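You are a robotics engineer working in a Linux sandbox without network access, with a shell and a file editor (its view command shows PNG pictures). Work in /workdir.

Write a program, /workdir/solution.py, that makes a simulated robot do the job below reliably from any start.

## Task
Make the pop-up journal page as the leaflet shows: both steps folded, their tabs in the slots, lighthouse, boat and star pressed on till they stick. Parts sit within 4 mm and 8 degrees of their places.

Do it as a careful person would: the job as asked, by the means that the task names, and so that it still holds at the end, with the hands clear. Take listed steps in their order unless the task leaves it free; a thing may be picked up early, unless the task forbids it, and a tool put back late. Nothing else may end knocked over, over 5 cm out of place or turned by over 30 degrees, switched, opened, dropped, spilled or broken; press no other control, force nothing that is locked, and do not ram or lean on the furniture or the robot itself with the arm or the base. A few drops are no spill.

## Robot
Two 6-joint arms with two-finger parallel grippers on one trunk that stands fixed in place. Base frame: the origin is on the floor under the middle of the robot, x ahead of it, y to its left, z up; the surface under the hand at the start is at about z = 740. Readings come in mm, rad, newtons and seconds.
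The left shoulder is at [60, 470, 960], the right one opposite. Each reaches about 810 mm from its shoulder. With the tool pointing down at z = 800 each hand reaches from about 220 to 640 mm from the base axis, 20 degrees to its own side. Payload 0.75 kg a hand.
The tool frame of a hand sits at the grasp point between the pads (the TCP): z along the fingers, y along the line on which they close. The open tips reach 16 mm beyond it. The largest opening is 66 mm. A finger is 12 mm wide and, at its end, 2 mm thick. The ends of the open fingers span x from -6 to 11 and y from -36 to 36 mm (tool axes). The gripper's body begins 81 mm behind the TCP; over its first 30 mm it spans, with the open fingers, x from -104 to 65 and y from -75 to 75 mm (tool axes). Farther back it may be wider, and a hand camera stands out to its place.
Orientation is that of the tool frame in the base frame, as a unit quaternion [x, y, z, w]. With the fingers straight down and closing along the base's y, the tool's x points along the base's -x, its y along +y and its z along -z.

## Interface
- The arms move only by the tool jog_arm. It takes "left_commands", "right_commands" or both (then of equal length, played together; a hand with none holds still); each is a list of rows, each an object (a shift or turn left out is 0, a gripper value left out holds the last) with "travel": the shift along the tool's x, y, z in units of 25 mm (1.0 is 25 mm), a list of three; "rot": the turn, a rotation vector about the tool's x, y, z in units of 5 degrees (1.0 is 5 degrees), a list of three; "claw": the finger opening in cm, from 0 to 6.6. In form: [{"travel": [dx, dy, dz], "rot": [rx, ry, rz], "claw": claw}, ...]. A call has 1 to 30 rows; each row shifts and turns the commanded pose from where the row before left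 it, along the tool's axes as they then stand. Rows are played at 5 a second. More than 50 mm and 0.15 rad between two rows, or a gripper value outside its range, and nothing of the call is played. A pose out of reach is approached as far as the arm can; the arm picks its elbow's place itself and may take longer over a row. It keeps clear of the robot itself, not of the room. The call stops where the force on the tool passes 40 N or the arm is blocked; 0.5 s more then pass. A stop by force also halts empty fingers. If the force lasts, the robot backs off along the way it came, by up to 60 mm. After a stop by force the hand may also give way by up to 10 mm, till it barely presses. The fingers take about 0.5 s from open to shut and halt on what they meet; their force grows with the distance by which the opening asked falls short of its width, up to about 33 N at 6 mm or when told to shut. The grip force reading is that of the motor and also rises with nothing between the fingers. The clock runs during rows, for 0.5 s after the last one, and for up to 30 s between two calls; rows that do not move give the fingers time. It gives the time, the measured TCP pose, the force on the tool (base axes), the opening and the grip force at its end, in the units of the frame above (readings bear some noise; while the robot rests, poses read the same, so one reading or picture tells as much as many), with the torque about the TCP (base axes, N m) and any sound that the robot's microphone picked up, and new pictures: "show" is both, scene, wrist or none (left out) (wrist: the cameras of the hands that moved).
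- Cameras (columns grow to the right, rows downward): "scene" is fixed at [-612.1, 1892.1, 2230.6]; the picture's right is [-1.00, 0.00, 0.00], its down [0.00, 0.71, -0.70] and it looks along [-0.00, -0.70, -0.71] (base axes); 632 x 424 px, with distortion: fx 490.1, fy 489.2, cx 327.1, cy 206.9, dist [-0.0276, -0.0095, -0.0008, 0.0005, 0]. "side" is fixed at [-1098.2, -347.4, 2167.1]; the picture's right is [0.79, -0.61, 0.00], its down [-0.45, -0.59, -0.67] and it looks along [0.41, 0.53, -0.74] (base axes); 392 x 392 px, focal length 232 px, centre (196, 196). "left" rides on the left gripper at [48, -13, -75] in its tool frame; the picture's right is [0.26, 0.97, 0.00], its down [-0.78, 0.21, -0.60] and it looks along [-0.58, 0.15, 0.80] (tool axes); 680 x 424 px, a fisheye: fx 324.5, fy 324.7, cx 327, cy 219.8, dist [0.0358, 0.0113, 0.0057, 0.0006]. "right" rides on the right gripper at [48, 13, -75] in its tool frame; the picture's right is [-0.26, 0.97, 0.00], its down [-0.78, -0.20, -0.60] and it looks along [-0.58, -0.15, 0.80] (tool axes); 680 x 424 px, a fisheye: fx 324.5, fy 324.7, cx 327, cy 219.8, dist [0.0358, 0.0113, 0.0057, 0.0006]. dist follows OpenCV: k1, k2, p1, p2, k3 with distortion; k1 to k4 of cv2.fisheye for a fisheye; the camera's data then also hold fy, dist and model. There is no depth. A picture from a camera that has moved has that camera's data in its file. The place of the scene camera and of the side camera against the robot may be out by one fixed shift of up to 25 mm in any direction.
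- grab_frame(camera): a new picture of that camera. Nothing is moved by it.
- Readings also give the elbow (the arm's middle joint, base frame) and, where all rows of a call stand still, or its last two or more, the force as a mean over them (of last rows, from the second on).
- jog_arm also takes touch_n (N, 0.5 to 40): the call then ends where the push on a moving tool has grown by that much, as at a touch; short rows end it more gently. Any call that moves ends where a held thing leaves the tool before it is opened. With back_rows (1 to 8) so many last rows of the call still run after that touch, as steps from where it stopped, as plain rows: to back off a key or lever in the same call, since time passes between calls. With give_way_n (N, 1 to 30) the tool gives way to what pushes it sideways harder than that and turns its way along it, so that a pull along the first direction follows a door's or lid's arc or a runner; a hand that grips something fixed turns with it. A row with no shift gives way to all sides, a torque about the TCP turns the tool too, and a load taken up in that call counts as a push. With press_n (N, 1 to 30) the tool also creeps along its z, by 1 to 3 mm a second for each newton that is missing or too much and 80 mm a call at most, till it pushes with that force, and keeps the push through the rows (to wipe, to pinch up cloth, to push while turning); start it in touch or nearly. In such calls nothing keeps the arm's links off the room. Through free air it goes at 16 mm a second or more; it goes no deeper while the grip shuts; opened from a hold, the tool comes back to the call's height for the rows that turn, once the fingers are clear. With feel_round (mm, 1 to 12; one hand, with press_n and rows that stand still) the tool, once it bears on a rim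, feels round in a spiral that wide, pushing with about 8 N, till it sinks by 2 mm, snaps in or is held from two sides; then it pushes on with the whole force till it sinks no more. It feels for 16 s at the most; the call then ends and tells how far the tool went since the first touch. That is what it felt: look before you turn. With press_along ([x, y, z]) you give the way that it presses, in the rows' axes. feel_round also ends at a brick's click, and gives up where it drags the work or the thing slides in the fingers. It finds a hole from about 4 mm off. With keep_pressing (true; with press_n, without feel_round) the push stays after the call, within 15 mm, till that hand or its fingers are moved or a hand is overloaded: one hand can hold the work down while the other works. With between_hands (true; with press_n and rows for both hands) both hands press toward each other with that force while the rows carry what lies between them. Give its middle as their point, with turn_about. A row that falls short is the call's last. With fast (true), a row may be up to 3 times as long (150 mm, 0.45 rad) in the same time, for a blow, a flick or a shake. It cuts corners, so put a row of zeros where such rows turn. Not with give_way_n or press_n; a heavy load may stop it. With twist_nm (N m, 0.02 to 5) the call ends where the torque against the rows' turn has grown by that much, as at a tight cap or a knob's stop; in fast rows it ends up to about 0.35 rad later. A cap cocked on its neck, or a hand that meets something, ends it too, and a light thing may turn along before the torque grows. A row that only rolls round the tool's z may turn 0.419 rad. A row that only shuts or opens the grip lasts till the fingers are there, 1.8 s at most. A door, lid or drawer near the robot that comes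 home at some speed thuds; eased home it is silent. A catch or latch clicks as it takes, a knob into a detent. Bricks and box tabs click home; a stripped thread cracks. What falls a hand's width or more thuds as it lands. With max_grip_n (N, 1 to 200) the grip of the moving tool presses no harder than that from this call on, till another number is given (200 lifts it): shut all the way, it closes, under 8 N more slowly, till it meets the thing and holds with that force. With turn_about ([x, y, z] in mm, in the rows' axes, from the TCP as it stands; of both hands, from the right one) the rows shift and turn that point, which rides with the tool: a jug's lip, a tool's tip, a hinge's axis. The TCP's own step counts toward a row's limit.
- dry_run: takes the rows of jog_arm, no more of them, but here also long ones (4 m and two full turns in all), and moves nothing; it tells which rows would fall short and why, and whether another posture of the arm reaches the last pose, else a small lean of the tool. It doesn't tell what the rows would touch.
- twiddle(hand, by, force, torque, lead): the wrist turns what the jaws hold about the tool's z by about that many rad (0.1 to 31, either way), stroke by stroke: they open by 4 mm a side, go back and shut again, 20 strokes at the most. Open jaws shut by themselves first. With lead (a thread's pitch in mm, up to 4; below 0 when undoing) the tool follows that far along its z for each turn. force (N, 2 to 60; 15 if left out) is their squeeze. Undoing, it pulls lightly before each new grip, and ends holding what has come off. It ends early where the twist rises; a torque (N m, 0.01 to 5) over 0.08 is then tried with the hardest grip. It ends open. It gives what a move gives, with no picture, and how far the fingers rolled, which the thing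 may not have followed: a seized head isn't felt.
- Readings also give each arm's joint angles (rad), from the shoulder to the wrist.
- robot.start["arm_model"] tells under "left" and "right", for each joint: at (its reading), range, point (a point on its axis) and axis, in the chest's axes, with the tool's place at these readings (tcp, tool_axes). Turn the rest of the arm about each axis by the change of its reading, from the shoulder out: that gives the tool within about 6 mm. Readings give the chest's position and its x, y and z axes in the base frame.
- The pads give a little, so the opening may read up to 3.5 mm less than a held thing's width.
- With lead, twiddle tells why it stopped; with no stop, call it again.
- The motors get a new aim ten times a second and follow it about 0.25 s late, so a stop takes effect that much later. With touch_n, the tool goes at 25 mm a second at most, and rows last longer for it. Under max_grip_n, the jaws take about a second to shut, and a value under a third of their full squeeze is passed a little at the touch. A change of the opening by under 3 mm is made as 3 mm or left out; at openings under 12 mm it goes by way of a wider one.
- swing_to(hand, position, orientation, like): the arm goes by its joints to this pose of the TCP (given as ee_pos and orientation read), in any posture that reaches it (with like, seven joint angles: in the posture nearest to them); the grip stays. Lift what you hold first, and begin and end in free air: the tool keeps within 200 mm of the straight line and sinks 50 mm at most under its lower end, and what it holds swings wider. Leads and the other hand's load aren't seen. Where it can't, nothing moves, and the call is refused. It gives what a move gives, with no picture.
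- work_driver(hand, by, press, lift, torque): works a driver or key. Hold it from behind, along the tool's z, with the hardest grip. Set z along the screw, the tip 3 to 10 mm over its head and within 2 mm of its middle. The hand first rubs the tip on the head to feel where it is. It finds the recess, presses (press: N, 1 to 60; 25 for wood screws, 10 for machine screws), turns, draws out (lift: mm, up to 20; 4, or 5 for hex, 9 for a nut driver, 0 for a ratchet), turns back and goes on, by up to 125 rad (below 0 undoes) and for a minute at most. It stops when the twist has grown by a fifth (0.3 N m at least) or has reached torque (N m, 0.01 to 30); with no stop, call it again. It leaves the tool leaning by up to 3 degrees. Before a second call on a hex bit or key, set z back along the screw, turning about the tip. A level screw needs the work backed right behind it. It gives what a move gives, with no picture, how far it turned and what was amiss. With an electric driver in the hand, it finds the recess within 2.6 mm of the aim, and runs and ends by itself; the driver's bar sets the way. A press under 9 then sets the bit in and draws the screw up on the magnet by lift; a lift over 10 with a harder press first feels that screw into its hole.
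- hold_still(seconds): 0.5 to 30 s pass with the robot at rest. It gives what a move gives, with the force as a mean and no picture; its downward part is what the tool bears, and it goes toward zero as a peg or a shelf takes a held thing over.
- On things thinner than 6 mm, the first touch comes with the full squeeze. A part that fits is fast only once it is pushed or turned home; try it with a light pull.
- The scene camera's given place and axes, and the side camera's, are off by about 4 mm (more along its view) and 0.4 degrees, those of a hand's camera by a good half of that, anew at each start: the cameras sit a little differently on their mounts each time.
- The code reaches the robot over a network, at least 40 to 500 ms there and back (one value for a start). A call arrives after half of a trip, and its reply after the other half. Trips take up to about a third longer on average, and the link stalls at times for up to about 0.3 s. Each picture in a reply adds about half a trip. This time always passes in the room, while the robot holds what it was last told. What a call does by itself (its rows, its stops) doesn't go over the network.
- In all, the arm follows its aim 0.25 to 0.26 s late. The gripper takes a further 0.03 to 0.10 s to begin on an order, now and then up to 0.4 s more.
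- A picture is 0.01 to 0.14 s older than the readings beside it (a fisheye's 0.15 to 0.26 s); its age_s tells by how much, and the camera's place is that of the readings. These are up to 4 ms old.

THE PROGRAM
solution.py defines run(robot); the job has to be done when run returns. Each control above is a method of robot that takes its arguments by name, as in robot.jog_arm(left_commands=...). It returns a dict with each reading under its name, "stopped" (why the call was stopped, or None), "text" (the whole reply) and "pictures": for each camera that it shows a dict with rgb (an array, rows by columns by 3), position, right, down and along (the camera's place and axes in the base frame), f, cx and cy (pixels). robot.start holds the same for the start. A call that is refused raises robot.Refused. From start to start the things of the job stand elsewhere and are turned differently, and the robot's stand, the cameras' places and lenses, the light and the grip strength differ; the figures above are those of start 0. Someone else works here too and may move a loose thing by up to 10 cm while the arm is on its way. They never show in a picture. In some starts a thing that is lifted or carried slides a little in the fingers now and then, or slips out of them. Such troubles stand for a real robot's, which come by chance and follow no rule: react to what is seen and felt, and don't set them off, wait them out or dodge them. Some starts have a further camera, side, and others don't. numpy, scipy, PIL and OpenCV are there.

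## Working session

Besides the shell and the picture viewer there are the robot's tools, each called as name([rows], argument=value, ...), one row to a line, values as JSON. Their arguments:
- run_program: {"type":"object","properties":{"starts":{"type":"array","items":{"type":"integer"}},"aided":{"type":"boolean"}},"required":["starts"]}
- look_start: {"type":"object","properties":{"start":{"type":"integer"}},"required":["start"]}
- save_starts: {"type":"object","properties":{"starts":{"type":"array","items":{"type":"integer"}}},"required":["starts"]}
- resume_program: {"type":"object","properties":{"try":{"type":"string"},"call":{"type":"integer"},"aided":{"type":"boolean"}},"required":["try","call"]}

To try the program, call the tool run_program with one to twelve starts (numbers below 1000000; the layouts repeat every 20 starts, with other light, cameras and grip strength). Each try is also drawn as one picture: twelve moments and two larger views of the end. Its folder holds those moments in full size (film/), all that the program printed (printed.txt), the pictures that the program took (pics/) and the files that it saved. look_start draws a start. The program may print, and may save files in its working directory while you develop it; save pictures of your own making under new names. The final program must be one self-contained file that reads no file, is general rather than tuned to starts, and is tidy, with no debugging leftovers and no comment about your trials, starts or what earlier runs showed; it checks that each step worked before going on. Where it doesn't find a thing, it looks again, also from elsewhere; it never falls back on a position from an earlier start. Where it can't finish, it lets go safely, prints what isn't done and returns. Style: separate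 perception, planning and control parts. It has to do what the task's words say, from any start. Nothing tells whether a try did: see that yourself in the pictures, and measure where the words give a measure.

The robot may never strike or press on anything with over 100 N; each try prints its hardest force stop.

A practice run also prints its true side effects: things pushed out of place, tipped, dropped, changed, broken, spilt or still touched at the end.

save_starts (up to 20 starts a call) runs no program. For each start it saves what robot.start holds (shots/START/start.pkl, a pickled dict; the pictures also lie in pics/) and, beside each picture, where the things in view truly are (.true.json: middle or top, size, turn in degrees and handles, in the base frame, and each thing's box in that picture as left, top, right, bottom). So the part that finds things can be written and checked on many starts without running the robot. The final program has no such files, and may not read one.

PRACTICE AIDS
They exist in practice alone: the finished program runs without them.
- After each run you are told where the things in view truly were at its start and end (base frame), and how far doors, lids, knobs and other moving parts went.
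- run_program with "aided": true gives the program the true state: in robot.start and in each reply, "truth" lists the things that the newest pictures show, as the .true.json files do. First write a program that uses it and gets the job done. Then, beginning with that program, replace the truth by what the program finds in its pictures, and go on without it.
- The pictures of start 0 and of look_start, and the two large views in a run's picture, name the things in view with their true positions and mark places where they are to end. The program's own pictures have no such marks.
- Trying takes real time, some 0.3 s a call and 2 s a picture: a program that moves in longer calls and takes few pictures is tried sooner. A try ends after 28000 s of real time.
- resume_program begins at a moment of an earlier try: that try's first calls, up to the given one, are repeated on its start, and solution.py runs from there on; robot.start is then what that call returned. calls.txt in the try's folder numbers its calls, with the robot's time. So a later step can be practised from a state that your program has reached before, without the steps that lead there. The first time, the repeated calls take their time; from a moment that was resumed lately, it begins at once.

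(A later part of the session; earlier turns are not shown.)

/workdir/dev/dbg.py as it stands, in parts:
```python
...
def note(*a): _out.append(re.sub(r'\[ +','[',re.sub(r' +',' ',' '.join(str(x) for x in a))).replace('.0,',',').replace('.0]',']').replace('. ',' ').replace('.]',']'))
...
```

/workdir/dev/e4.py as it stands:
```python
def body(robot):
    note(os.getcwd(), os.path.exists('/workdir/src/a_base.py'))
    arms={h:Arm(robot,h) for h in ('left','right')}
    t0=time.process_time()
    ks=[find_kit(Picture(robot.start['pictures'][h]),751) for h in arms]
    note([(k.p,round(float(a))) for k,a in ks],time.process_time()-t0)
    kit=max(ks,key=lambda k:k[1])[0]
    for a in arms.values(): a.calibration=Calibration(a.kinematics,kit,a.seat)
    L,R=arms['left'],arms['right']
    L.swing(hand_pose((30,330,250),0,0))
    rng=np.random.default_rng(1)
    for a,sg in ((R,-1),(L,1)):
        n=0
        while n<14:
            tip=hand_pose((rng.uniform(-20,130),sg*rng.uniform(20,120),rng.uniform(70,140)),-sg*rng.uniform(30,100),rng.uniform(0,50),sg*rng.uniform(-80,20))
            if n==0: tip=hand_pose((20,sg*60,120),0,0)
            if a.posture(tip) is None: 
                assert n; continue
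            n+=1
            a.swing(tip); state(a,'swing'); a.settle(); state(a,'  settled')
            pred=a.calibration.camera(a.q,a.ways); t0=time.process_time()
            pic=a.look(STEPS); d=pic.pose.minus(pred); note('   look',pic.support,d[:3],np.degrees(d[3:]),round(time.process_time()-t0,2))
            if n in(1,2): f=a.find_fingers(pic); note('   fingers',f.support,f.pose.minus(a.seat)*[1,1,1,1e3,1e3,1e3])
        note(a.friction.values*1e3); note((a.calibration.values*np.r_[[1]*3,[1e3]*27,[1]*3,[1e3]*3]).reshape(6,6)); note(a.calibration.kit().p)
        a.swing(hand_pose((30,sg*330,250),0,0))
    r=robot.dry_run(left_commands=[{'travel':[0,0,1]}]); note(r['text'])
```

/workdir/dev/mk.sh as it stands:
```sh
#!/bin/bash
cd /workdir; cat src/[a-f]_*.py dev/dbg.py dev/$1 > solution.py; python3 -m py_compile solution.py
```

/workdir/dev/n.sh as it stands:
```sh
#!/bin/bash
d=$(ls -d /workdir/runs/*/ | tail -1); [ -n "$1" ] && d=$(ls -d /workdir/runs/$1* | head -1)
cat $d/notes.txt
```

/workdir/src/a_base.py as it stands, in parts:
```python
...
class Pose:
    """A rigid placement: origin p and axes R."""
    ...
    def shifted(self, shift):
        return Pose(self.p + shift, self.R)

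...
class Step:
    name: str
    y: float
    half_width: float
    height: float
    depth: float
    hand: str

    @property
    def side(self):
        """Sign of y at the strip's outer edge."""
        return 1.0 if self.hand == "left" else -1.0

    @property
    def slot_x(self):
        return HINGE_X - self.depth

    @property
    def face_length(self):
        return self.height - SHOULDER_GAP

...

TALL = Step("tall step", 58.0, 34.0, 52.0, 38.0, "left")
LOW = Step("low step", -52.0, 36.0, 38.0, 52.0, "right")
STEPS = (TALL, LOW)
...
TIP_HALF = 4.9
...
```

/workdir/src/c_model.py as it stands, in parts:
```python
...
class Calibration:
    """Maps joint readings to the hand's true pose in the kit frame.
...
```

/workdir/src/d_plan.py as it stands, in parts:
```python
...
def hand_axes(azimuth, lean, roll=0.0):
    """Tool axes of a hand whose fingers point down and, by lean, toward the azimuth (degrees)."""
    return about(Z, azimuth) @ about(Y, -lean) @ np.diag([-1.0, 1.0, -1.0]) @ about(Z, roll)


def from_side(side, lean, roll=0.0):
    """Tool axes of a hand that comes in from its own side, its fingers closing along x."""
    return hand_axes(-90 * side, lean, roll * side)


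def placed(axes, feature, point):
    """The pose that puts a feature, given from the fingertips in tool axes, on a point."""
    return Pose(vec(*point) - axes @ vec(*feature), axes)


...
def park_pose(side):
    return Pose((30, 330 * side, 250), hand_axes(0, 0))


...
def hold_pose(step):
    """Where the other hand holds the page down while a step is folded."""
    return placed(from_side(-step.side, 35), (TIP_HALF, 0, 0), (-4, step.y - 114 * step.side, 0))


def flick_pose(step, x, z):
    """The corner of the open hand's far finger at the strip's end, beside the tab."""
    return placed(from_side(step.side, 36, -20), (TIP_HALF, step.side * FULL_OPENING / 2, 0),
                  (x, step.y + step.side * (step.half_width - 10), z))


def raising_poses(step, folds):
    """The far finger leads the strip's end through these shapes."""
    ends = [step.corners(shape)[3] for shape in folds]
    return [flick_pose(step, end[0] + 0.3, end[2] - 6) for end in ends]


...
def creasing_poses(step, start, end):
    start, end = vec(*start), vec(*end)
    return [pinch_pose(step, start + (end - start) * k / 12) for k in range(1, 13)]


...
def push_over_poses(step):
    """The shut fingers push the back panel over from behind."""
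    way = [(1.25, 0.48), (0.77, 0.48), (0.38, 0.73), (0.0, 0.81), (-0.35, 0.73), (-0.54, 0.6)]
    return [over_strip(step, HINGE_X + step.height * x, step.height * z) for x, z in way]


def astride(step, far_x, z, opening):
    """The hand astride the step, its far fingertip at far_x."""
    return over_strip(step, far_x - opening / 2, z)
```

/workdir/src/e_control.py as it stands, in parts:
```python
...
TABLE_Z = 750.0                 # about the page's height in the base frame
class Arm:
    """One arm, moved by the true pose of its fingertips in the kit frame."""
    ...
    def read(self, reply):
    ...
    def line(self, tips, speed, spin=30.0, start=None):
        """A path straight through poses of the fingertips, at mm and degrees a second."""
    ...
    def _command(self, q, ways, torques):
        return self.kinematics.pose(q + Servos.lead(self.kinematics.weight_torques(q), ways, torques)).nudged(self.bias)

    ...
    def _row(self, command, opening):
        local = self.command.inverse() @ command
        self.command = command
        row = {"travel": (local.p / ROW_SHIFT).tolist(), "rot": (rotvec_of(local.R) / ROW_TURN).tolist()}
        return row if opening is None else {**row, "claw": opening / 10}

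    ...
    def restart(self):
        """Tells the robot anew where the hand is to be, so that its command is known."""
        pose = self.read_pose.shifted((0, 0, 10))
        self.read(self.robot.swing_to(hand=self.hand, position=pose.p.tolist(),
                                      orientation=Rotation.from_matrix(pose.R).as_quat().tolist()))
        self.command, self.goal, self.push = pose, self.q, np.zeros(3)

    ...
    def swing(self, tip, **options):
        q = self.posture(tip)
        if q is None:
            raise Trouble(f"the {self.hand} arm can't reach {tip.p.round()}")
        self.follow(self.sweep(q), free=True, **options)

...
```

run_program(starts=[2], aided=true)

```text
start 2: the program ran to its end; ended at 78 s after 190 calls; force stops 0; side effects: none; picture: runs/031_start2/film.png
truly, at the start (base frame, mm): gummed lighthouse cutout middle [402.0, 250.0, 796.0], turned -90.0 degrees; gummed boat cutout middle [400.0, -190.0, 783.0], turned -90.0 degrees; gummed paper star middle [500.0, 250.0, 779.0], turned -90.0 degrees; pop-up page middle [352.0, 30.0, 750.0], turned -90.0 degrees; pop-up page low step back middle [441.0, -22.0, 750.0], turned to 0.1 degrees (shut 90.0, open 0.0); pop-up page low step top middle [486.0, -22.0, 750.0], turned to 0.0 degrees (shut 90.0, open 0.0); pop-up project board middle [430.0, 30.0, 759.0], turned -90.0 degrees; pop-up page low step face middle [531.0, -22.0, 750.0], turned to 0.0 degrees (shut 90.0, open 0.0); pop-up page tall step back middle [448.0, 88.0, 750.0], turned to 0.1 degrees (shut 90.0, open 0.0); pop-up page tall step top middle [493.0, 88.0, 750.0], turned to 0.0 degrees (shut 90.0, open 0.0); pop-up page tall step face middle [538.0, 88.0, 750.0], turned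 to 0.0 degrees (shut 90.0, open 0.0); pop-up leaflet middle [705.0, 30.0, 873.0], turned -90.0 degrees
truly, at the end (base frame, mm): gummed lighthouse cutout middle [402.0, 250.0, 796.0], turned -90.0 degrees; gummed boat cutout middle [400.0, -190.0, 783.0], turned -90.0 degrees; gummed paper star middle [500.0, 250.0, 779.0], turned -90.0 degrees; pop-up page middle [352.0, 30.0, 750.0], turned -90.0 degrees; pop-up project board middle [430.0, 30.0, 759.0], turned -90.0 degrees; pop-up page tall step back middle [448.0, 88.0, 750.0], turned to 0.1 degrees (shut 90.0, open 0.0); pop-up page low step back middle [441.0, -22.0, 750.0], turned to 0.1 degrees (shut 90.0, open 0.0); pop-up page tall step top middle [493.0, 88.0, 750.0], turned to 0.0 degrees (shut 90.0, open 0.0); pop-up page low step top middle [486.0, -22.0, 750.0], turned to 0.0 degrees (shut 90.0, open 0.0); pop-up page tall step face middle [538.0, 88.0, 750.0], turned to 0.0 degrees (shut 90.0, open 0.0); pop-up page low step face middle [531.0, -22.0, 750.0], turned to 0.0 degrees (shut 90.0, open 0.0); pop-up leaflet middle [705.0, 30.0, 873.0], turned -90.0 degrees
truly, parts that move: pop-up page low step back turns from 90 (shut) to 0 (open) degrees: 0.1 at the start, 0.1 to 0.1 on the way, 0.1 at the end; pop-up page low step top turns from 90 (shut) to 0 (open) degrees: 0 at the start, 0 to 0 on the way, 0 at the end; pop-up page low step face turns from 90 (shut) to 0 (open) degrees: 0 at the start, 0 to 0 on the way, 0 at the end; pop-up page tall step back turns from 90 (shut) to 0 (open) degrees: 0.1 at the start, 0.1 to 0.1 on the way, 0.1 at the end; pop-up page tall step top turns from 90 (shut) to 0 (open) degrees: 0 at the start, 0 to 0 on the way, 0 at the end; pop-up page tall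 step face turns from 90 (shut) to 0 (open) degrees: 0 at the start, 0 to 0 on the way, 0 at the end
```

```bash
cd /workdir && dev/n.sh | head -50
```

```text
s0 z0:239,239,239,239 z25:237,237,237,237 z60:223,223,223,223
s10 z0:250,250,250,250 z25:238,237,237,238 z60:224,225,225,225
s20 z0:253,253,253,253 z25:239,239,239,239 z60:226,226,227,227
s35 z0:253,253,253,253 z25:239,239,239,239 z60:230,230,230,230
s45 z0:253,253,253,253 z25:252,253,253,253 z60:235,235,235,235
az-70,35 z0:273,273,273,273 z25:255,255,255,255 z60:238,239,239,239
az-110,35 z0:237,237,237,237 z25:230,230,230,230 z60:219,219,219,219
az0 z0:227,227,228,227 z25:200,199,199,199 z60:188,188,188,188
az0,-15 z0:185,185,186,185 z25:185,185,185,185 z60:185,185,185,185
star43 z0:240,240,240,240 z25:202,203,203,203 z60:202,202,202,202
star43,105 z0:221,221,221,221 z25:193,193,193,193 z60:191,191,191,191
star65,105 z0:222,222,222,222 z25:199,199,199,199 z60:193,193,193,194
star90,105 z0:230,230,230,230 z25:215,214,214,214 z60:200,199,199,199
flick z0:252,252,252,252 z25:243,243,243,243 z60:225,226,226,226
pinch140 z50:362,336,321,333
```

```bash
cd /workdir && python3 - <<'EOF'
p='src/d_plan.py'; s=open(p).read()
s=s.replace('''    return placed(from_side(-step.side, 35), (TIP_HALF, 0, 0), (-4, step.y - 114 * step.side, 0))''','''    return placed(hand_axes(110 * step.side, 35), (TIP_HALF, 0, 0), (*step.hold, 0))''')
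open(p,'w').write(s)
p='src/a_base.py'; s=open(p).read()
s=s.replace('''    hand: str

    @property
    def side(self):
        """Sign of y at the strip's outer edge."""
        return 1.0 if self.hand == "left" else -1.0
''','''    hold: tuple                 # where the page is held down while this step is folded

    @property
    def side(self):
        """Sign of y at the strip's outer edge; the hand of that side folds it."""
        return 1 if self.y > 0 else -1
''').replace('52.0, 38.0, "left")','52.0, 38.0, (20.0, -55.0))').replace('38.0, 52.0, "right")','38.0, 52.0, (10.0, 88.0))')
open(p,'w').write(s)
EOF
cat > dev/g2.py <<'EOF'
def body(robot):
    arms={1:Arm(robot,'left',Pose((0,0,TABLE_Z))),-1:Arm(robot,'right',Pose((0,0,TABLE_Z)))}; arms[1].partner,arms[-1].partner=arms[-1],arms[1]
    for a in arms.values(): a.restart()
    def kit(a,x,y,z=0): a.calibration=Calibration(a.kinematics,Pose((x,y,TABLE_Z+z)),a.calibration.seat)
    def probe(a,poses):
        keep=a.command
        try: path=a.line(poses,80,30)
        except Trouble as e: return 'IK'+str(e)[-16:]
        q5=min(q[4] for q in path)
        rows=[a._row(a._command(q,0,0),None) for q in path[::-1][::math.ceil(len(path)/30)][::-1]]; a.command=keep
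        r=robot.dry_run(**{a.hand+'_commands':rows}); m=re.findall(r'row (\d+): ([^;]*); short by ([\d.]+)',r['text'])
        return ('%d/%d %s %s'%(int(m[0][0]),len(rows),m[0][1][-9:],max(float(x[2]) for x in m)) if m else 'ok')+' q5=%.2f'%q5
    def seqs(side):
        st=TALL if side>0 else LOW; ot=LOW if side>0 else TALL
        yield 'hold',[hold_pose(ot)]
        yield 'raise',[flick_pose(st,st.flat_end,0)]+raising_poses(st,[(25,19,11),(43,27,14),(70,24,12),(90,22,10)])
        yield 'face',creasing_poses(st,(50,12,7),(15,8,120))
        for t in ((10,120,10),(3,118,8),(3,112,5)): yield 'top%s'%(t,),creasing_poses(st,(15,8,120),t)
        yield 'over',push_over_poses(st)
        yield 'astride',[astride(st,71,0.3*st.height,66),astride(st,71,8,st.depth+4)]
        yield 'card',[Pose((st.slot_x-4,st.y,st.height+20),from_side(side,10)),Pose((st.slot_x-8,st.y,st.height+5),from_side(side,10)),Pose((st.slot_x+18,st.y,st.height/2),from_side(side,10))]
        if side>0:
            for az in(-105,-115):
                yield 'star%d'%az,[Pose((-30,88,z),hand_axes(az,90-p,-90)) for p,z in((43,40),(43,8),(65,4),(90,0))]
            yield 'press',[Pose((-45,62,0),hand_axes(0,-15))]
    for side,a in arms.items():
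        o=arms[-side]; kit(o,300,0); o.swing(park_pose(-side).shifted((0,-80*side,0)))
        res={}
        for x,y in((240,30),(240,-20),(240,-70),(360,30),(360,-20)):
            kit(a,x,y,-6); a.swing(Pose((90,70*side,180),from_side(side,20)))
            for name,poses in seqs(side): res.setdefault(name,[]).append(probe(a,poses))
        for k,v in res.items(): note(a.hand,k,' | '.join(v))
Arm.play=_play
EOF
dev/mk.sh g2.py
```

```text
(no output)
```

run_program(starts=[2], aided=true)

```text
start 2: the program ran to its end; ended at 56 s after 117 calls; force stops 0; side effects: none; picture: runs/032_start2/film.png
truly, at the start (base frame, mm): gummed lighthouse cutout middle [402.0, 250.0, 796.0], turned -90.0 degrees; gummed boat cutout middle [400.0, -190.0, 783.0], turned -90.0 degrees; gummed paper star middle [500.0, 250.0, 779.0], turned -90.0 degrees; pop-up page middle [352.0, 30.0, 750.0], turned -90.0 degrees; pop-up page low step back middle [441.0, -22.0, 750.0], turned to 0.1 degrees (shut 90.0, open 0.0); pop-up page low step top middle [486.0, -22.0, 750.0], turned to 0.0 degrees (shut 90.0, open 0.0); pop-up project board middle [430.0, 30.0, 759.0], turned -90.0 degrees; pop-up page low step face middle [531.0, -22.0, 750.0], turned to 0.0 degrees (shut 90.0, open 0.0); pop-up page tall step back middle [448.0, 88.0, 750.0], turned to 0.1 degrees (shut 90.0, open 0.0); pop-up page tall step top middle [493.0, 88.0, 750.0], turned to 0.0 degrees (shut 90.0, open 0.0); pop-up page tall step face middle [538.0, 88.0, 750.0], turned to 0.0 degrees (shut 90.0, open 0.0); pop-up leaflet middle [705.0, 30.0, 873.0], turned -90.0 degrees
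truly, at the end (base frame, mm): gummed lighthouse cutout middle [402.0, 250.0, 796.0], turned -90.0 degrees; gummed boat cutout middle [400.0, -190.0, 783.0], turned -90.0 degrees; gummed paper star middle [500.0, 250.0, 779.0], turned -90.0 degrees; pop-up page low step back middle [441.0, -22.0, 750.0], turned to 0.1 degrees (shut 90.0, open 0.0); pop-up page low step top middle [486.0, -22.0, 750.0], turned to 0.0 degrees (shut 90.0, open 0.0); pop-up page low step face middle [531.0, -22.0, 750.0], turned to 0.0 degrees (shut 90.0, open 0.0); pop-up project board middle [430.0, 30.0, 759.0], turned -90.0 degrees; pop-up page middle [352.0, 30.0, 750.0], turned -90.0 degrees; pop-up page tall step back middle [448.0, 88.0, 750.0], turned to 0.1 degrees (shut 90.0, open 0.0); pop-up page tall step top middle [493.0, 88.0, 750.0], turned to 0.0 degrees (shut 90.0, open 0.0); pop-up page tall step face middle [538.0, 88.0, 750.0], turned to 0.0 degrees (shut 90.0, open 0.0); pop-up leaflet middle [705.0, 30.0, 873.0], turned -90.0 degrees; cotton cloth middle [598.0, 569.0, 759.0], its own corners [[670.0, 681.0, 755.0], [573.0, 645.0, 741.0], [464.0, 637.0, 741.0], [644.0, 463.0, 741.0]], 31% lying open
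truly, parts that move: pop-up page low step back turns from 90 (shut) to 0 (open) degrees: 0.1 at the start, 0.1 to 0.1 on the way, 0.1 at the end; pop-up page low step top turns from 90 (shut) to 0 (open) degrees: 0 at the start, 0 to 0 on the way, 0 at the end; pop-up page low step face turns from 90 (shut) to 0 (open) degrees: 0 at the start, 0 to 0 on the way, 0 at the end; pop-up page tall step back turns from 90 (shut) to 0 (open) degrees: 0.1 at the start, 0.1 to 0.1 on the way, 0.1 at the end; pop-up page tall step top turns from 90 (shut) to 0 (open) degrees: 0 at the start, 0 to 0 on the way, 0 at the end; pop-up page tall step face turns from 90 (shut) to 0 (open) degrees: 0 at the start, 0 to 0 on the way, 0 at the end
```

```bash
cd /workdir && dev/n.sh | head -50
```

```text
left hold ok q5=0.56 | ok q5=0.54 | ok q5=0.55 | ok q5=0.76 | ok q5=0.76
left raise ok q5=0.46 | ok q5=0.45 | ok q5=0.46 | ok q5=0.68 | ok q5=0.67
left face ok q5=0.23 | ok q5=0.32 | ok q5=0.41 | ok q5=0.18 | IK[133 70 101]
left top(10, 120, 10) ok q5=0.31 | ok q5=0.38 | ok q5=0.47 | ok q5=0.21 | ok q5=0.29
left top(3, 118, 8) ok q5=0.30 | ok q5=0.38 | ok q5=0.47 | ok q5=0.21 | ok q5=0.29
left top(3, 112, 5) ok q5=0.26 | ok q5=0.33 | ok q5=0.42 | ok q5=0.19 | ok q5=0.28
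left over ok q5=0.47 | ok q5=0.53 | ok q5=0.61 | ok q5=0.70 | ok q5=0.76
left astride ok q5=0.42 | ok q5=0.49 | ok q5=0.57 | ok q5=0.65 | ok q5=0.72
left card ok q5=0.67 | ok q5=0.76 | ok q5=0.87 | ok q5=0.88 | ok q5=0.98
left star-105 16/25 ot's body 12.0 q5=0.37 | 16/25 ot's body 12.0 q5=0.39 | 16/25 ot's body 11.0 q5=0.41 | ok q5=0.59 | ok q5=0.61
left star-115 21/24 ot's body 2.0 q5=0.46 | 21/24 ot's body 2.0 q5=0.50 | 21/24 ot's body 2.0 q5=0.54 | ok q5=0.69 | ok q5=0.73
left press ok q5=0.89 | ok q5=0.96 | ok q5=1.04 | ok q5=1.08 | ok q5=1.17
right hold ok q5=0.56 | ok q5=0.56 | ok q5=0.57 | ok q5=0.80 | ok q5=0.78
right raise ok q5=0.43 | ok q5=0.43 | ok q5=0.47 | ok q5=0.65 | ok q5=0.66
right face ok q5=0.33 | ok q5=0.24 | ok q5=0.15 | IK[127 -64 89] | ok q5=0.20
right top(10, 120, 10) 19/20 ot's body 7.0 q5=0.40 | 19/20 ot's body 7.0 q5=0.32 | 19/20 ot's body 8.0 q5=0.25 | ok q5=0.31 | ok q5=0.23
right top(3, 118, 8) ok q5=0.39 | ok q5=0.31 | ok q5=0.24 | ok q5=0.31 | ok q5=0.22
right top(3, 112, 5) ok q5=0.37 | ok q5=0.30 | ok q5=0.24 | ok q5=0.31 | ok q5=0.22
right over ok q5=0.55 | ok q5=0.48 | ok q5=0.43 | ok q5=0.78 | ok q5=0.71
right astride ok q5=0.50 | ok q5=0.43 | ok q5=0.38 | ok q5=0.73 | ok q5=0.66
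right card ok q5=0.76 | ok q5=0.66 | ok q5=0.57 | ok q5=0.96 | ok q5=0.86
```

```bash
cd /workdir && ls && ls dev src && wc -l src/*.py && cat src/a_base.py src/b_vision.py
```

```text
__pycache__
dev
old
pics
runs
shots
solution.py
src
start0
dev:
a1.py
a2.py
a3.pkl
a3.py
a4.py
a5.py
c1.py
c2.py
coll.py
dbg.py
e1.py
e10.py
e11.py
e12.py
e13.py
e14.py
e15.py
e16.py
e17.py
e18.py
e19.py
e2.py
e20.py
e21.py
e22.py
e3.py
e4.py
e5.py
e6.py
e7.py
e8.py
e9.py
f1.py
f2.py
f3.py
fit0.py
g1.py
g2.py
geo.py
kin.py
kin0.py
lg.py
lib.py
lib0.py
m1.py
m2.pkl
m2.py
mk.sh
mont.py
n.sh
plot.py
t1.py
t10.py
t11.py
t2.py
t3.py
t4.py
t5.py
t6.py
t7.py
t8.py
t9.py

src:
a_base.py
b_vision.py
c_model.py
d_plan.py
e_control.py
f_job.py
  158 src/a_base.py
  205 src/b_vision.py
  168 src/c_model.py
   84 src/d_plan.py
  229 src/e_control.py
  142 src/f_job.py
  986 total
"""Makes the pop-up journal page: folds both steps, then sticks on lighthouse, boat and star.

Lengths are in mm.  Work is planned in the kit frame: its origin is the middle of the page's
top face, x runs from the page toward the flat strips, y to the left and z up.
"""
import math
import re
from dataclasses import dataclass
from itertools import zip_longest

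import cv2
import numpy as np
from scipy.ndimage import gaussian_filter1d, map_coordinates
from scipy.spatial.transform import Rotation

# ======================================================================================
# Geometry
# ======================================================================================

X, Y, Z = np.eye(3)


class Trouble(Exception):
    """A step did not work out."""


def vec(*values):
    return np.array(values, float)


def unit(v):
    return v / np.linalg.norm(v, axis=-1, keepdims=True)


def turn(rotvec):
    """Rotation matrix of a rotation vector (rad)."""
    angle = math.sqrt(rotvec[0] ** 2 + rotvec[1] ** 2 + rotvec[2] ** 2)
    if angle < 1e-12:
        return np.eye(3)
    x, y, z = rotvec / angle
    k = np.array([[0, -z, y], [z, 0, -x], [-y, x, 0]])
    return np.eye(3) + math.sin(angle) * k + (1 - math.cos(angle)) * k @ k


def about(axis, degrees):
    return turn(axis * math.radians(degrees))


def rotvec_of(matrix):
    return Rotation.from_matrix(matrix).as_rotvec()


def squared_up(matrix):
    u, _, vt = np.linalg.svd(matrix)
    return u @ vt


class Pose:
    """A rigid placement: origin p and axes R."""

    def __init__(self, p=(0, 0, 0), R=np.eye(3)):
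        self.p, self.R = np.array(p, float), R

    def __matmul__(self, other):
        return Pose(self.p + self.R @ other.p, self.R @ other.R)

    def inverse(self):
        return Pose(-self.R.T @ self.p, self.R.T)

    def apply(self, points):
        return np.asarray(points, float) @ self.R.T + self.p

    def shifted(self, shift):
        return Pose(self.p + shift, self.R)

    def nudged(self, change):
        """Shifted by change[:3] and turned about its own origin by change[3:]."""
        return Pose(self.p + change[:3], turn(change[3:6]) @ self.R)

    def minus(self, other):
        """The nudge that takes other to this pose."""
        return np.concatenate([self.p - other.p, rotvec_of(self.R @ other.R.T)])


def solve(residuals, x, steps, rounds=5):
    """Gauss-Newton with numeric slopes.  Returns the solution and its information matrix."""
    x = np.array(x, float)
    for _ in range(rounds):
        r = residuals(x)
        slopes = np.array([(residuals(x + s * e) - r) / s for s, e in zip(steps, np.eye(len(x)))]).T
        information = slopes.T @ slopes
        change = np.linalg.solve(information, slopes.T @ r)
        x -= change
        if change @ information @ change < 1e-2:
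            break
    return x, information


def softened(r, scale):
    """Residuals whose squares grow only slowly beyond scale, so that strays count little."""
    return np.sign(r) * scale * np.sqrt(np.log1p((r / scale) ** 2))


# ======================================================================================
# The kit and the hand
# ======================================================================================

CARD = 1.6                      # thickness of the strips
MAT_Z = -2.5
HINGE_X, HINGE_Z = 70.0, -0.9   # the crease between the page and a strip
PAGE_HALF = (70.0, 115.0)
SLOT_HALF = (1.85, 14.0)
TAB_HALF, TAB_LENGTH, SHOULDER_GAP = 12.5, 3.0, 2.0
STAR_PLACE = (-30.0, 62.0)
STAR_HALF = 20.5                # half the side of each of the star's two squares


@dataclass(frozen=True)
class Step:
    name: str
    y: float
    half_width: float
    height: float
    depth: float
    hold: tuple                 # where the page is held down while this step is folded

    @property
    def side(self):
        """Sign of y at the strip's outer edge; the hand of that side folds it."""
        return 1 if self.y > 0 else -1

    @property
    def slot_x(self):
        return HINGE_X - self.depth

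    @property
    def face_length(self):
        return self.height - SHOULDER_GAP

    @property
    def flat_end(self):
        return HINGE_X + self.height + self.depth + self.face_length

    def corners(self, folds):
        """The three creases and the free end on the strip's middle line, for these angles of the creases."""
        headings = np.radians(np.cumsum(folds))
        panels = vec(self.height, self.depth, self.face_length)[:, None] * np.column_stack(
            [np.cos(headings), np.zeros(3), np.sin(headings)])
        return vec(HINGE_X, self.y, HINGE_Z) + np.vstack([np.zeros(3), np.cumsum(panels, axis=0)])


TALL = Step("tall step", 58.0, 34.0, 52.0, 38.0, (20.0, -55.0))
LOW = Step("low step", -52.0, 36.0, 38.0, 52.0, (10.0, 88.0))
STEPS = (TALL, LOW)

TIP = Pose((3.7, 0.0, 15.4))    # middle of the shut fingertips, in the tool frame
TIP_HALF = 4.9
FULL_OPENING = 66.0


# ======================================================================================
# Perception
# ======================================================================================

OTHER, MAT, PAPER, WOOD, DARK = range(5)


class Picture:
    """A hand camera's picture, with its fisheye lens and each pixel's material."""

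    def __init__(self, data):
        self.rgb = np.asarray(data["rgb"]).astype(np.float32)
        self.focal = vec(data["f"], data.get("fy", data["f"]))
        self.centre = vec(data["cx"], data["cy"])
        self.dist = np.asarray(data["dist"], float)
        self.read_pose = Pose(data["position"],
                              squared_up(np.column_stack([data["right"], data["down"], data["along"]])))
        self.grey = self.rgb.mean(axis=2)
        self.material = self._materials()
        self.pose = None        # the camera in the kit frame, once known

    def _materials(self):
        """Sorts pixels by colour, judged against the green mat so that the light doesn't matter."""
        log = np.log(cv2.GaussianBlur(self.rgb, (0, 0), 1.0) + 4)
        green = log[..., 1] - 0.5 * (log[..., 0] + log[..., 2])
        cool = log[..., 2] - log[..., 0]
        level = log[..., 2]
        seed = (green > 0.09) & (cool > -0.05) & (log[..., 1] > math.log(55))
        material = np.full(green.shape, OTHER, np.uint8)
        if seed.sum() < 500:
            self.green = self.cool = self.level = np.zeros_like(green)
            return material
        mat_green = np.median(green[seed])
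        self.green, self.cool = green - mat_green, cool - np.median(cool[seed])
        self.level = level - np.median(level[seed])
        material[(self.green < -0.09) & (self.cool > -0.3) & (self.level > 0.2)] = PAPER
        material[(self.cool < -0.3) & (self.level > -0.4)] = WOOD
        material[(self.green < -0.08) & (self.level < -0.4)] = DARK
        material[(self.green > -0.07) & (self.cool > -0.2) & (self.level > -0.7)] = MAT
        return material

    def _bend(self, angle):
        a2, k = angle * angle, self.dist
        return 1 + a2 * (k[0] + a2 * (k[1] + a2 * (k[2] + a2 * k[3])))

    def project(self, points, pose=None):
        pose = pose or self.pose
        local = (np.asarray(points, float) - pose.p) @ pose.R
        radius = np.hypot(local[..., 0], local[..., 1]) + 1e-9
        angle = np.arctan2(radius, local[..., 2])
        return local[..., :2] * (angle * self._bend(angle) / radius)[..., None] * self.focal + self.centre

    def inside(self, pixels, margin=3):
        rows, columns = self.grey.shape
        u, v = pixels[..., 0], pixels[..., 1]
        return (u >= margin) & (u < columns - 1 - margin) & (v >= margin) & (v < rows - 1 - margin)

    def sample(self, image, pixels):
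        return map_coordinates(image, [pixels[..., 1], pixels[..., 0]], order=1, mode="nearest")

    def material_at(self, pixels):
        rows, columns = self.grey.shape
        u = np.clip(np.rint(pixels[..., 0]).astype(int), 0, columns - 1)
        v = np.clip(np.rint(pixels[..., 1]).astype(int), 0, rows - 1)
        return np.where(self.inside(pixels, 1), self.material[v, u], OTHER)


class Edges:
    """Points along model edges.  Seen from the camera, an edge's bright side is on its left."""

    def __init__(self):
        self.points, self.along, self.kinds = [], [], []

    def add(self, corners, kind, spacing=4.0):
        corners = np.asarray(corners, float)
        for a, b in zip(corners[:-1], corners[1:]):
            count = max(1, int(np.linalg.norm(b - a) / spacing))
            for i in range(count):
                self.points.append(a + (b - a) * (i + 0.5) / count)
                self.along.append(unit(b - a))
                self.kinds.append(kind)
        return self

    def add_flat(self, corners, z, kind, spacing=4.0):
        return self.add([(x, y, z) for x, y in corners], kind, spacing)


def kit_edges(flat_steps):
    """The edges of the page, and the slots and strips of the steps that still lie flat."""
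    edges = Edges()
    px, py = PAGE_HALF
    roots = [step.y + side * step.half_width for step in (LOW, TALL) for side in (-1, 1)]
    edges.add_flat([(px, roots[3]), (px, py), (-px, py), (-px, -py), (px, -py), (px, roots[0])], 0.0, "paper", 3.0)
    edges.add_flat([(px, roots[1]), (px, roots[2])], 0.0, "paper", 3.0)
    for step in flat_steps:
        y, w, x, end = step.y, step.half_width, step.slot_x, step.flat_end
        sx, sy = SLOT_HALF
        edges.add_flat([(x - sx, y - sy + 1), (x - sx, y + sy - 1)], 0.0, "slot", 2.0)
        edges.add_flat([(x + sx, y + sy - 1), (x + sx, y - sy + 1)], 0.0, "slot", 2.0)
        edges.add_flat([(x - 1, y + sy), (x + 1, y + sy)], 0.0, "slot", 1.0)
        edges.add_flat([(x + 1, y - sy), (x - 1, y - sy)], 0.0, "slot", 1.0)
        edges.add_flat([(px, y - w), (end, y - w), (end, y - TAB_HALF)], -0.15, "paper")
        edges.add_flat([(end, y + TAB_HALF), (end, y + w), (px, y + w)], -0.15, "paper")
    return edges


def match_edges(picture, pose, edges, reach):
    """Finds each edge point in the picture within reach px of where pose puts it.

    Returns which were found, their pixels and the edges' normals there.
    """
    points, kinds = np.array(edges.points), np.array(edges.kinds)[:, None]
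    pixels = picture.project(points, pose)
    tangent = unit(picture.project(points + 0.1 * np.array(edges.along), pose) - pixels + 1e-9)
    normal = np.column_stack([tangent[:, 1], -tangent[:, 0]])
    offsets = np.arange(-reach - 6, reach + 6.01, 0.5)
    line = pixels[:, None] + offsets[None, :, None] * normal[:, None]
    slope = gaussian_filter1d(picture.sample(picture.grey, line), 1.5, axis=1, order=1)
    material = picture.material_at(line)

    def beside(px, *wanted):
        return np.isin(np.roll(material, -int(2 * px), axis=1), wanted)

    fitting = (kinds == "paper") & beside(2.5, PAPER) & (beside(-3, MAT) | beside(-5, MAT))
    fitting |= (kinds == "slot") & beside(5, PAPER) & (reach < 5)
    fitting |= (kinds == "finger") & beside(3, PAPER, MAT, WOOD) & beside(-3, DARK)
    fitting &= (np.abs(offsets) <= reach) & picture.inside(line) & (slope > 2)
    fitting &= (slope >= np.roll(slope, 1, axis=1)) & (slope >= np.roll(slope, -1, axis=1))
    score = np.where(fitting, slope * np.exp(-0.5 * (offsets / reach) ** 2), 0)
    rows, best = np.arange(len(points)), score.argmax(axis=1)
    found = (score[rows, best] > 0) & ((points - pose.p) @ pose.R[:, 2] > 5)
    before, peak, after = slope[rows, best - 1], slope[rows, best], slope[rows, best + 1]
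    fraction = np.clip(0.5 * (before - after) / np.minimum(before - 2 * peak + after, -1e-6), -0.5, 0.5)
    return found, pixels + (offsets[best] + 0.5 * fraction)[:, None] * normal, normal


@dataclass
class Fit:
    pose: Pose
    information: np.ndarray     # of a nudge of the pose, from the picture alone
    support: int                # edge points that lie on the model


POSE_STEPS = vec(0.01, 0.01, 0.01, 1e-4, 1e-4, 1e-4)


def fit_camera(picture, guess, edges, reaches, spread):
    """Moves the camera from guess (good to about spread) till the model's edges lie on the picture's."""
    points, change = np.array(edges.points), np.zeros(6)
    for reach in reaches:
        found, pixels, normal = match_edges(picture, guess.nudged(change), edges, reach)
        scale = max(0.4, reach / 6)

        def misses(c):
            return ((picture.project(points[found], guess.nudged(c)) - pixels[found]) * normal[found]).sum(axis=1)

        change, information = solve(
            lambda c: np.concatenate([softened(misses(c), scale) / (1.5 * scale), c / spread]), change, POSE_STEPS)
    return Fit(guess.nudged(change), information - np.diag(spread ** -2.0), int((np.abs(misses(change)) < 0.7).sum()))


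def finger_edges(opening):
    """The fingers' outlines near their tips, in the tool frame."""
    edges = Edges()
    for sign in (1, -1):
        mirror = vec(1, sign, 1)
        front, back = (TIP.p + (d * TIP_HALF, opening / 2, 0) for d in (1, -1))
        outer = front + (0, 2.34, 0)
        outer_way, back_way = vec(0.204, 0.42, -1), vec(-0.356, 0.098, -1)
        for line in ([outer + 20 * outer_way, outer + 2 * outer_way], [back + 3 * back_way, back + 40 * back_way],
                     [front - (2, 0, 0), back + (2, 0, 0)]):
            edges.add((np.array(line) * mirror)[::-sign], "finger", 1.5)
    return edges


def find_kit(picture, flat_steps):
    """The page's rough pose in the frame that the picture is placed in, searched for all over the plane z = 0."""
    cell, half, pad = 5.0, 450.0, 56
    gx, gy = np.meshgrid(*[np.arange(-half, half, cell)] * 2, indexing="ij")
    ground = np.stack([gx + picture.pose.p[0], gy + picture.pose.p[1], 0 * gx], axis=-1)
    seen = picture.material_at(picture.project(ground))
    seen[(ground - picture.pose.p) @ picture.pose.R[:, 2] < 20] = OTHER
    on_mat, on_paper = (np.pad((seen == m).astype(np.float32), pad) for m in (MAT, PAPER))
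    tx, ty = np.meshgrid(*[np.arange(-pad, pad + 1) * cell] * 2, indexing="ij")
    best = (-np.inf, None)
    for yaw in range(-45, 46, 3):
        x, y, _ = np.tensordot(about(Z, -yaw), np.stack([tx, ty, 0 * tx]), 1)
        paper = (np.abs(x) < PAGE_HALF[0]) & (np.abs(y) < PAGE_HALF[1])
        for step in flat_steps:
            paper |= (x > 0) & (x < step.flat_end) & (np.abs(y - step.y) < step.half_width)
        rim = (cv2.dilate(paper.astype(np.uint8), np.ones((11, 11))) > 0) & ~paper
        score = (cv2.matchTemplate(on_mat, (2.0 * rim - 2.0 * paper).astype(np.float32), cv2.TM_CCORR)
                 + cv2.matchTemplate(on_paper, (1.0 * paper - 2.0 * rim).astype(np.float32), cv2.TM_CCORR))
        i, j = np.unravel_index(score.argmax(), score.shape)
        if score[i, j] > best[0]:
            best = (score[i, j], Pose(ground[i, j], about(Z, yaw)))
    return best[1]


def locate(picture, flat_steps):
    """Places a picture against the page without any earlier knowledge of where the page lies."""
    return fit_camera(picture, find_kit(picture, flat_steps).inverse() @ picture.pose, kit_edges(flat_steps),
                      (40, 28, 18, 10, 6, 4, 2.5), vec(20, 20, 15, 0.08, 0.08, 0.08))
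```

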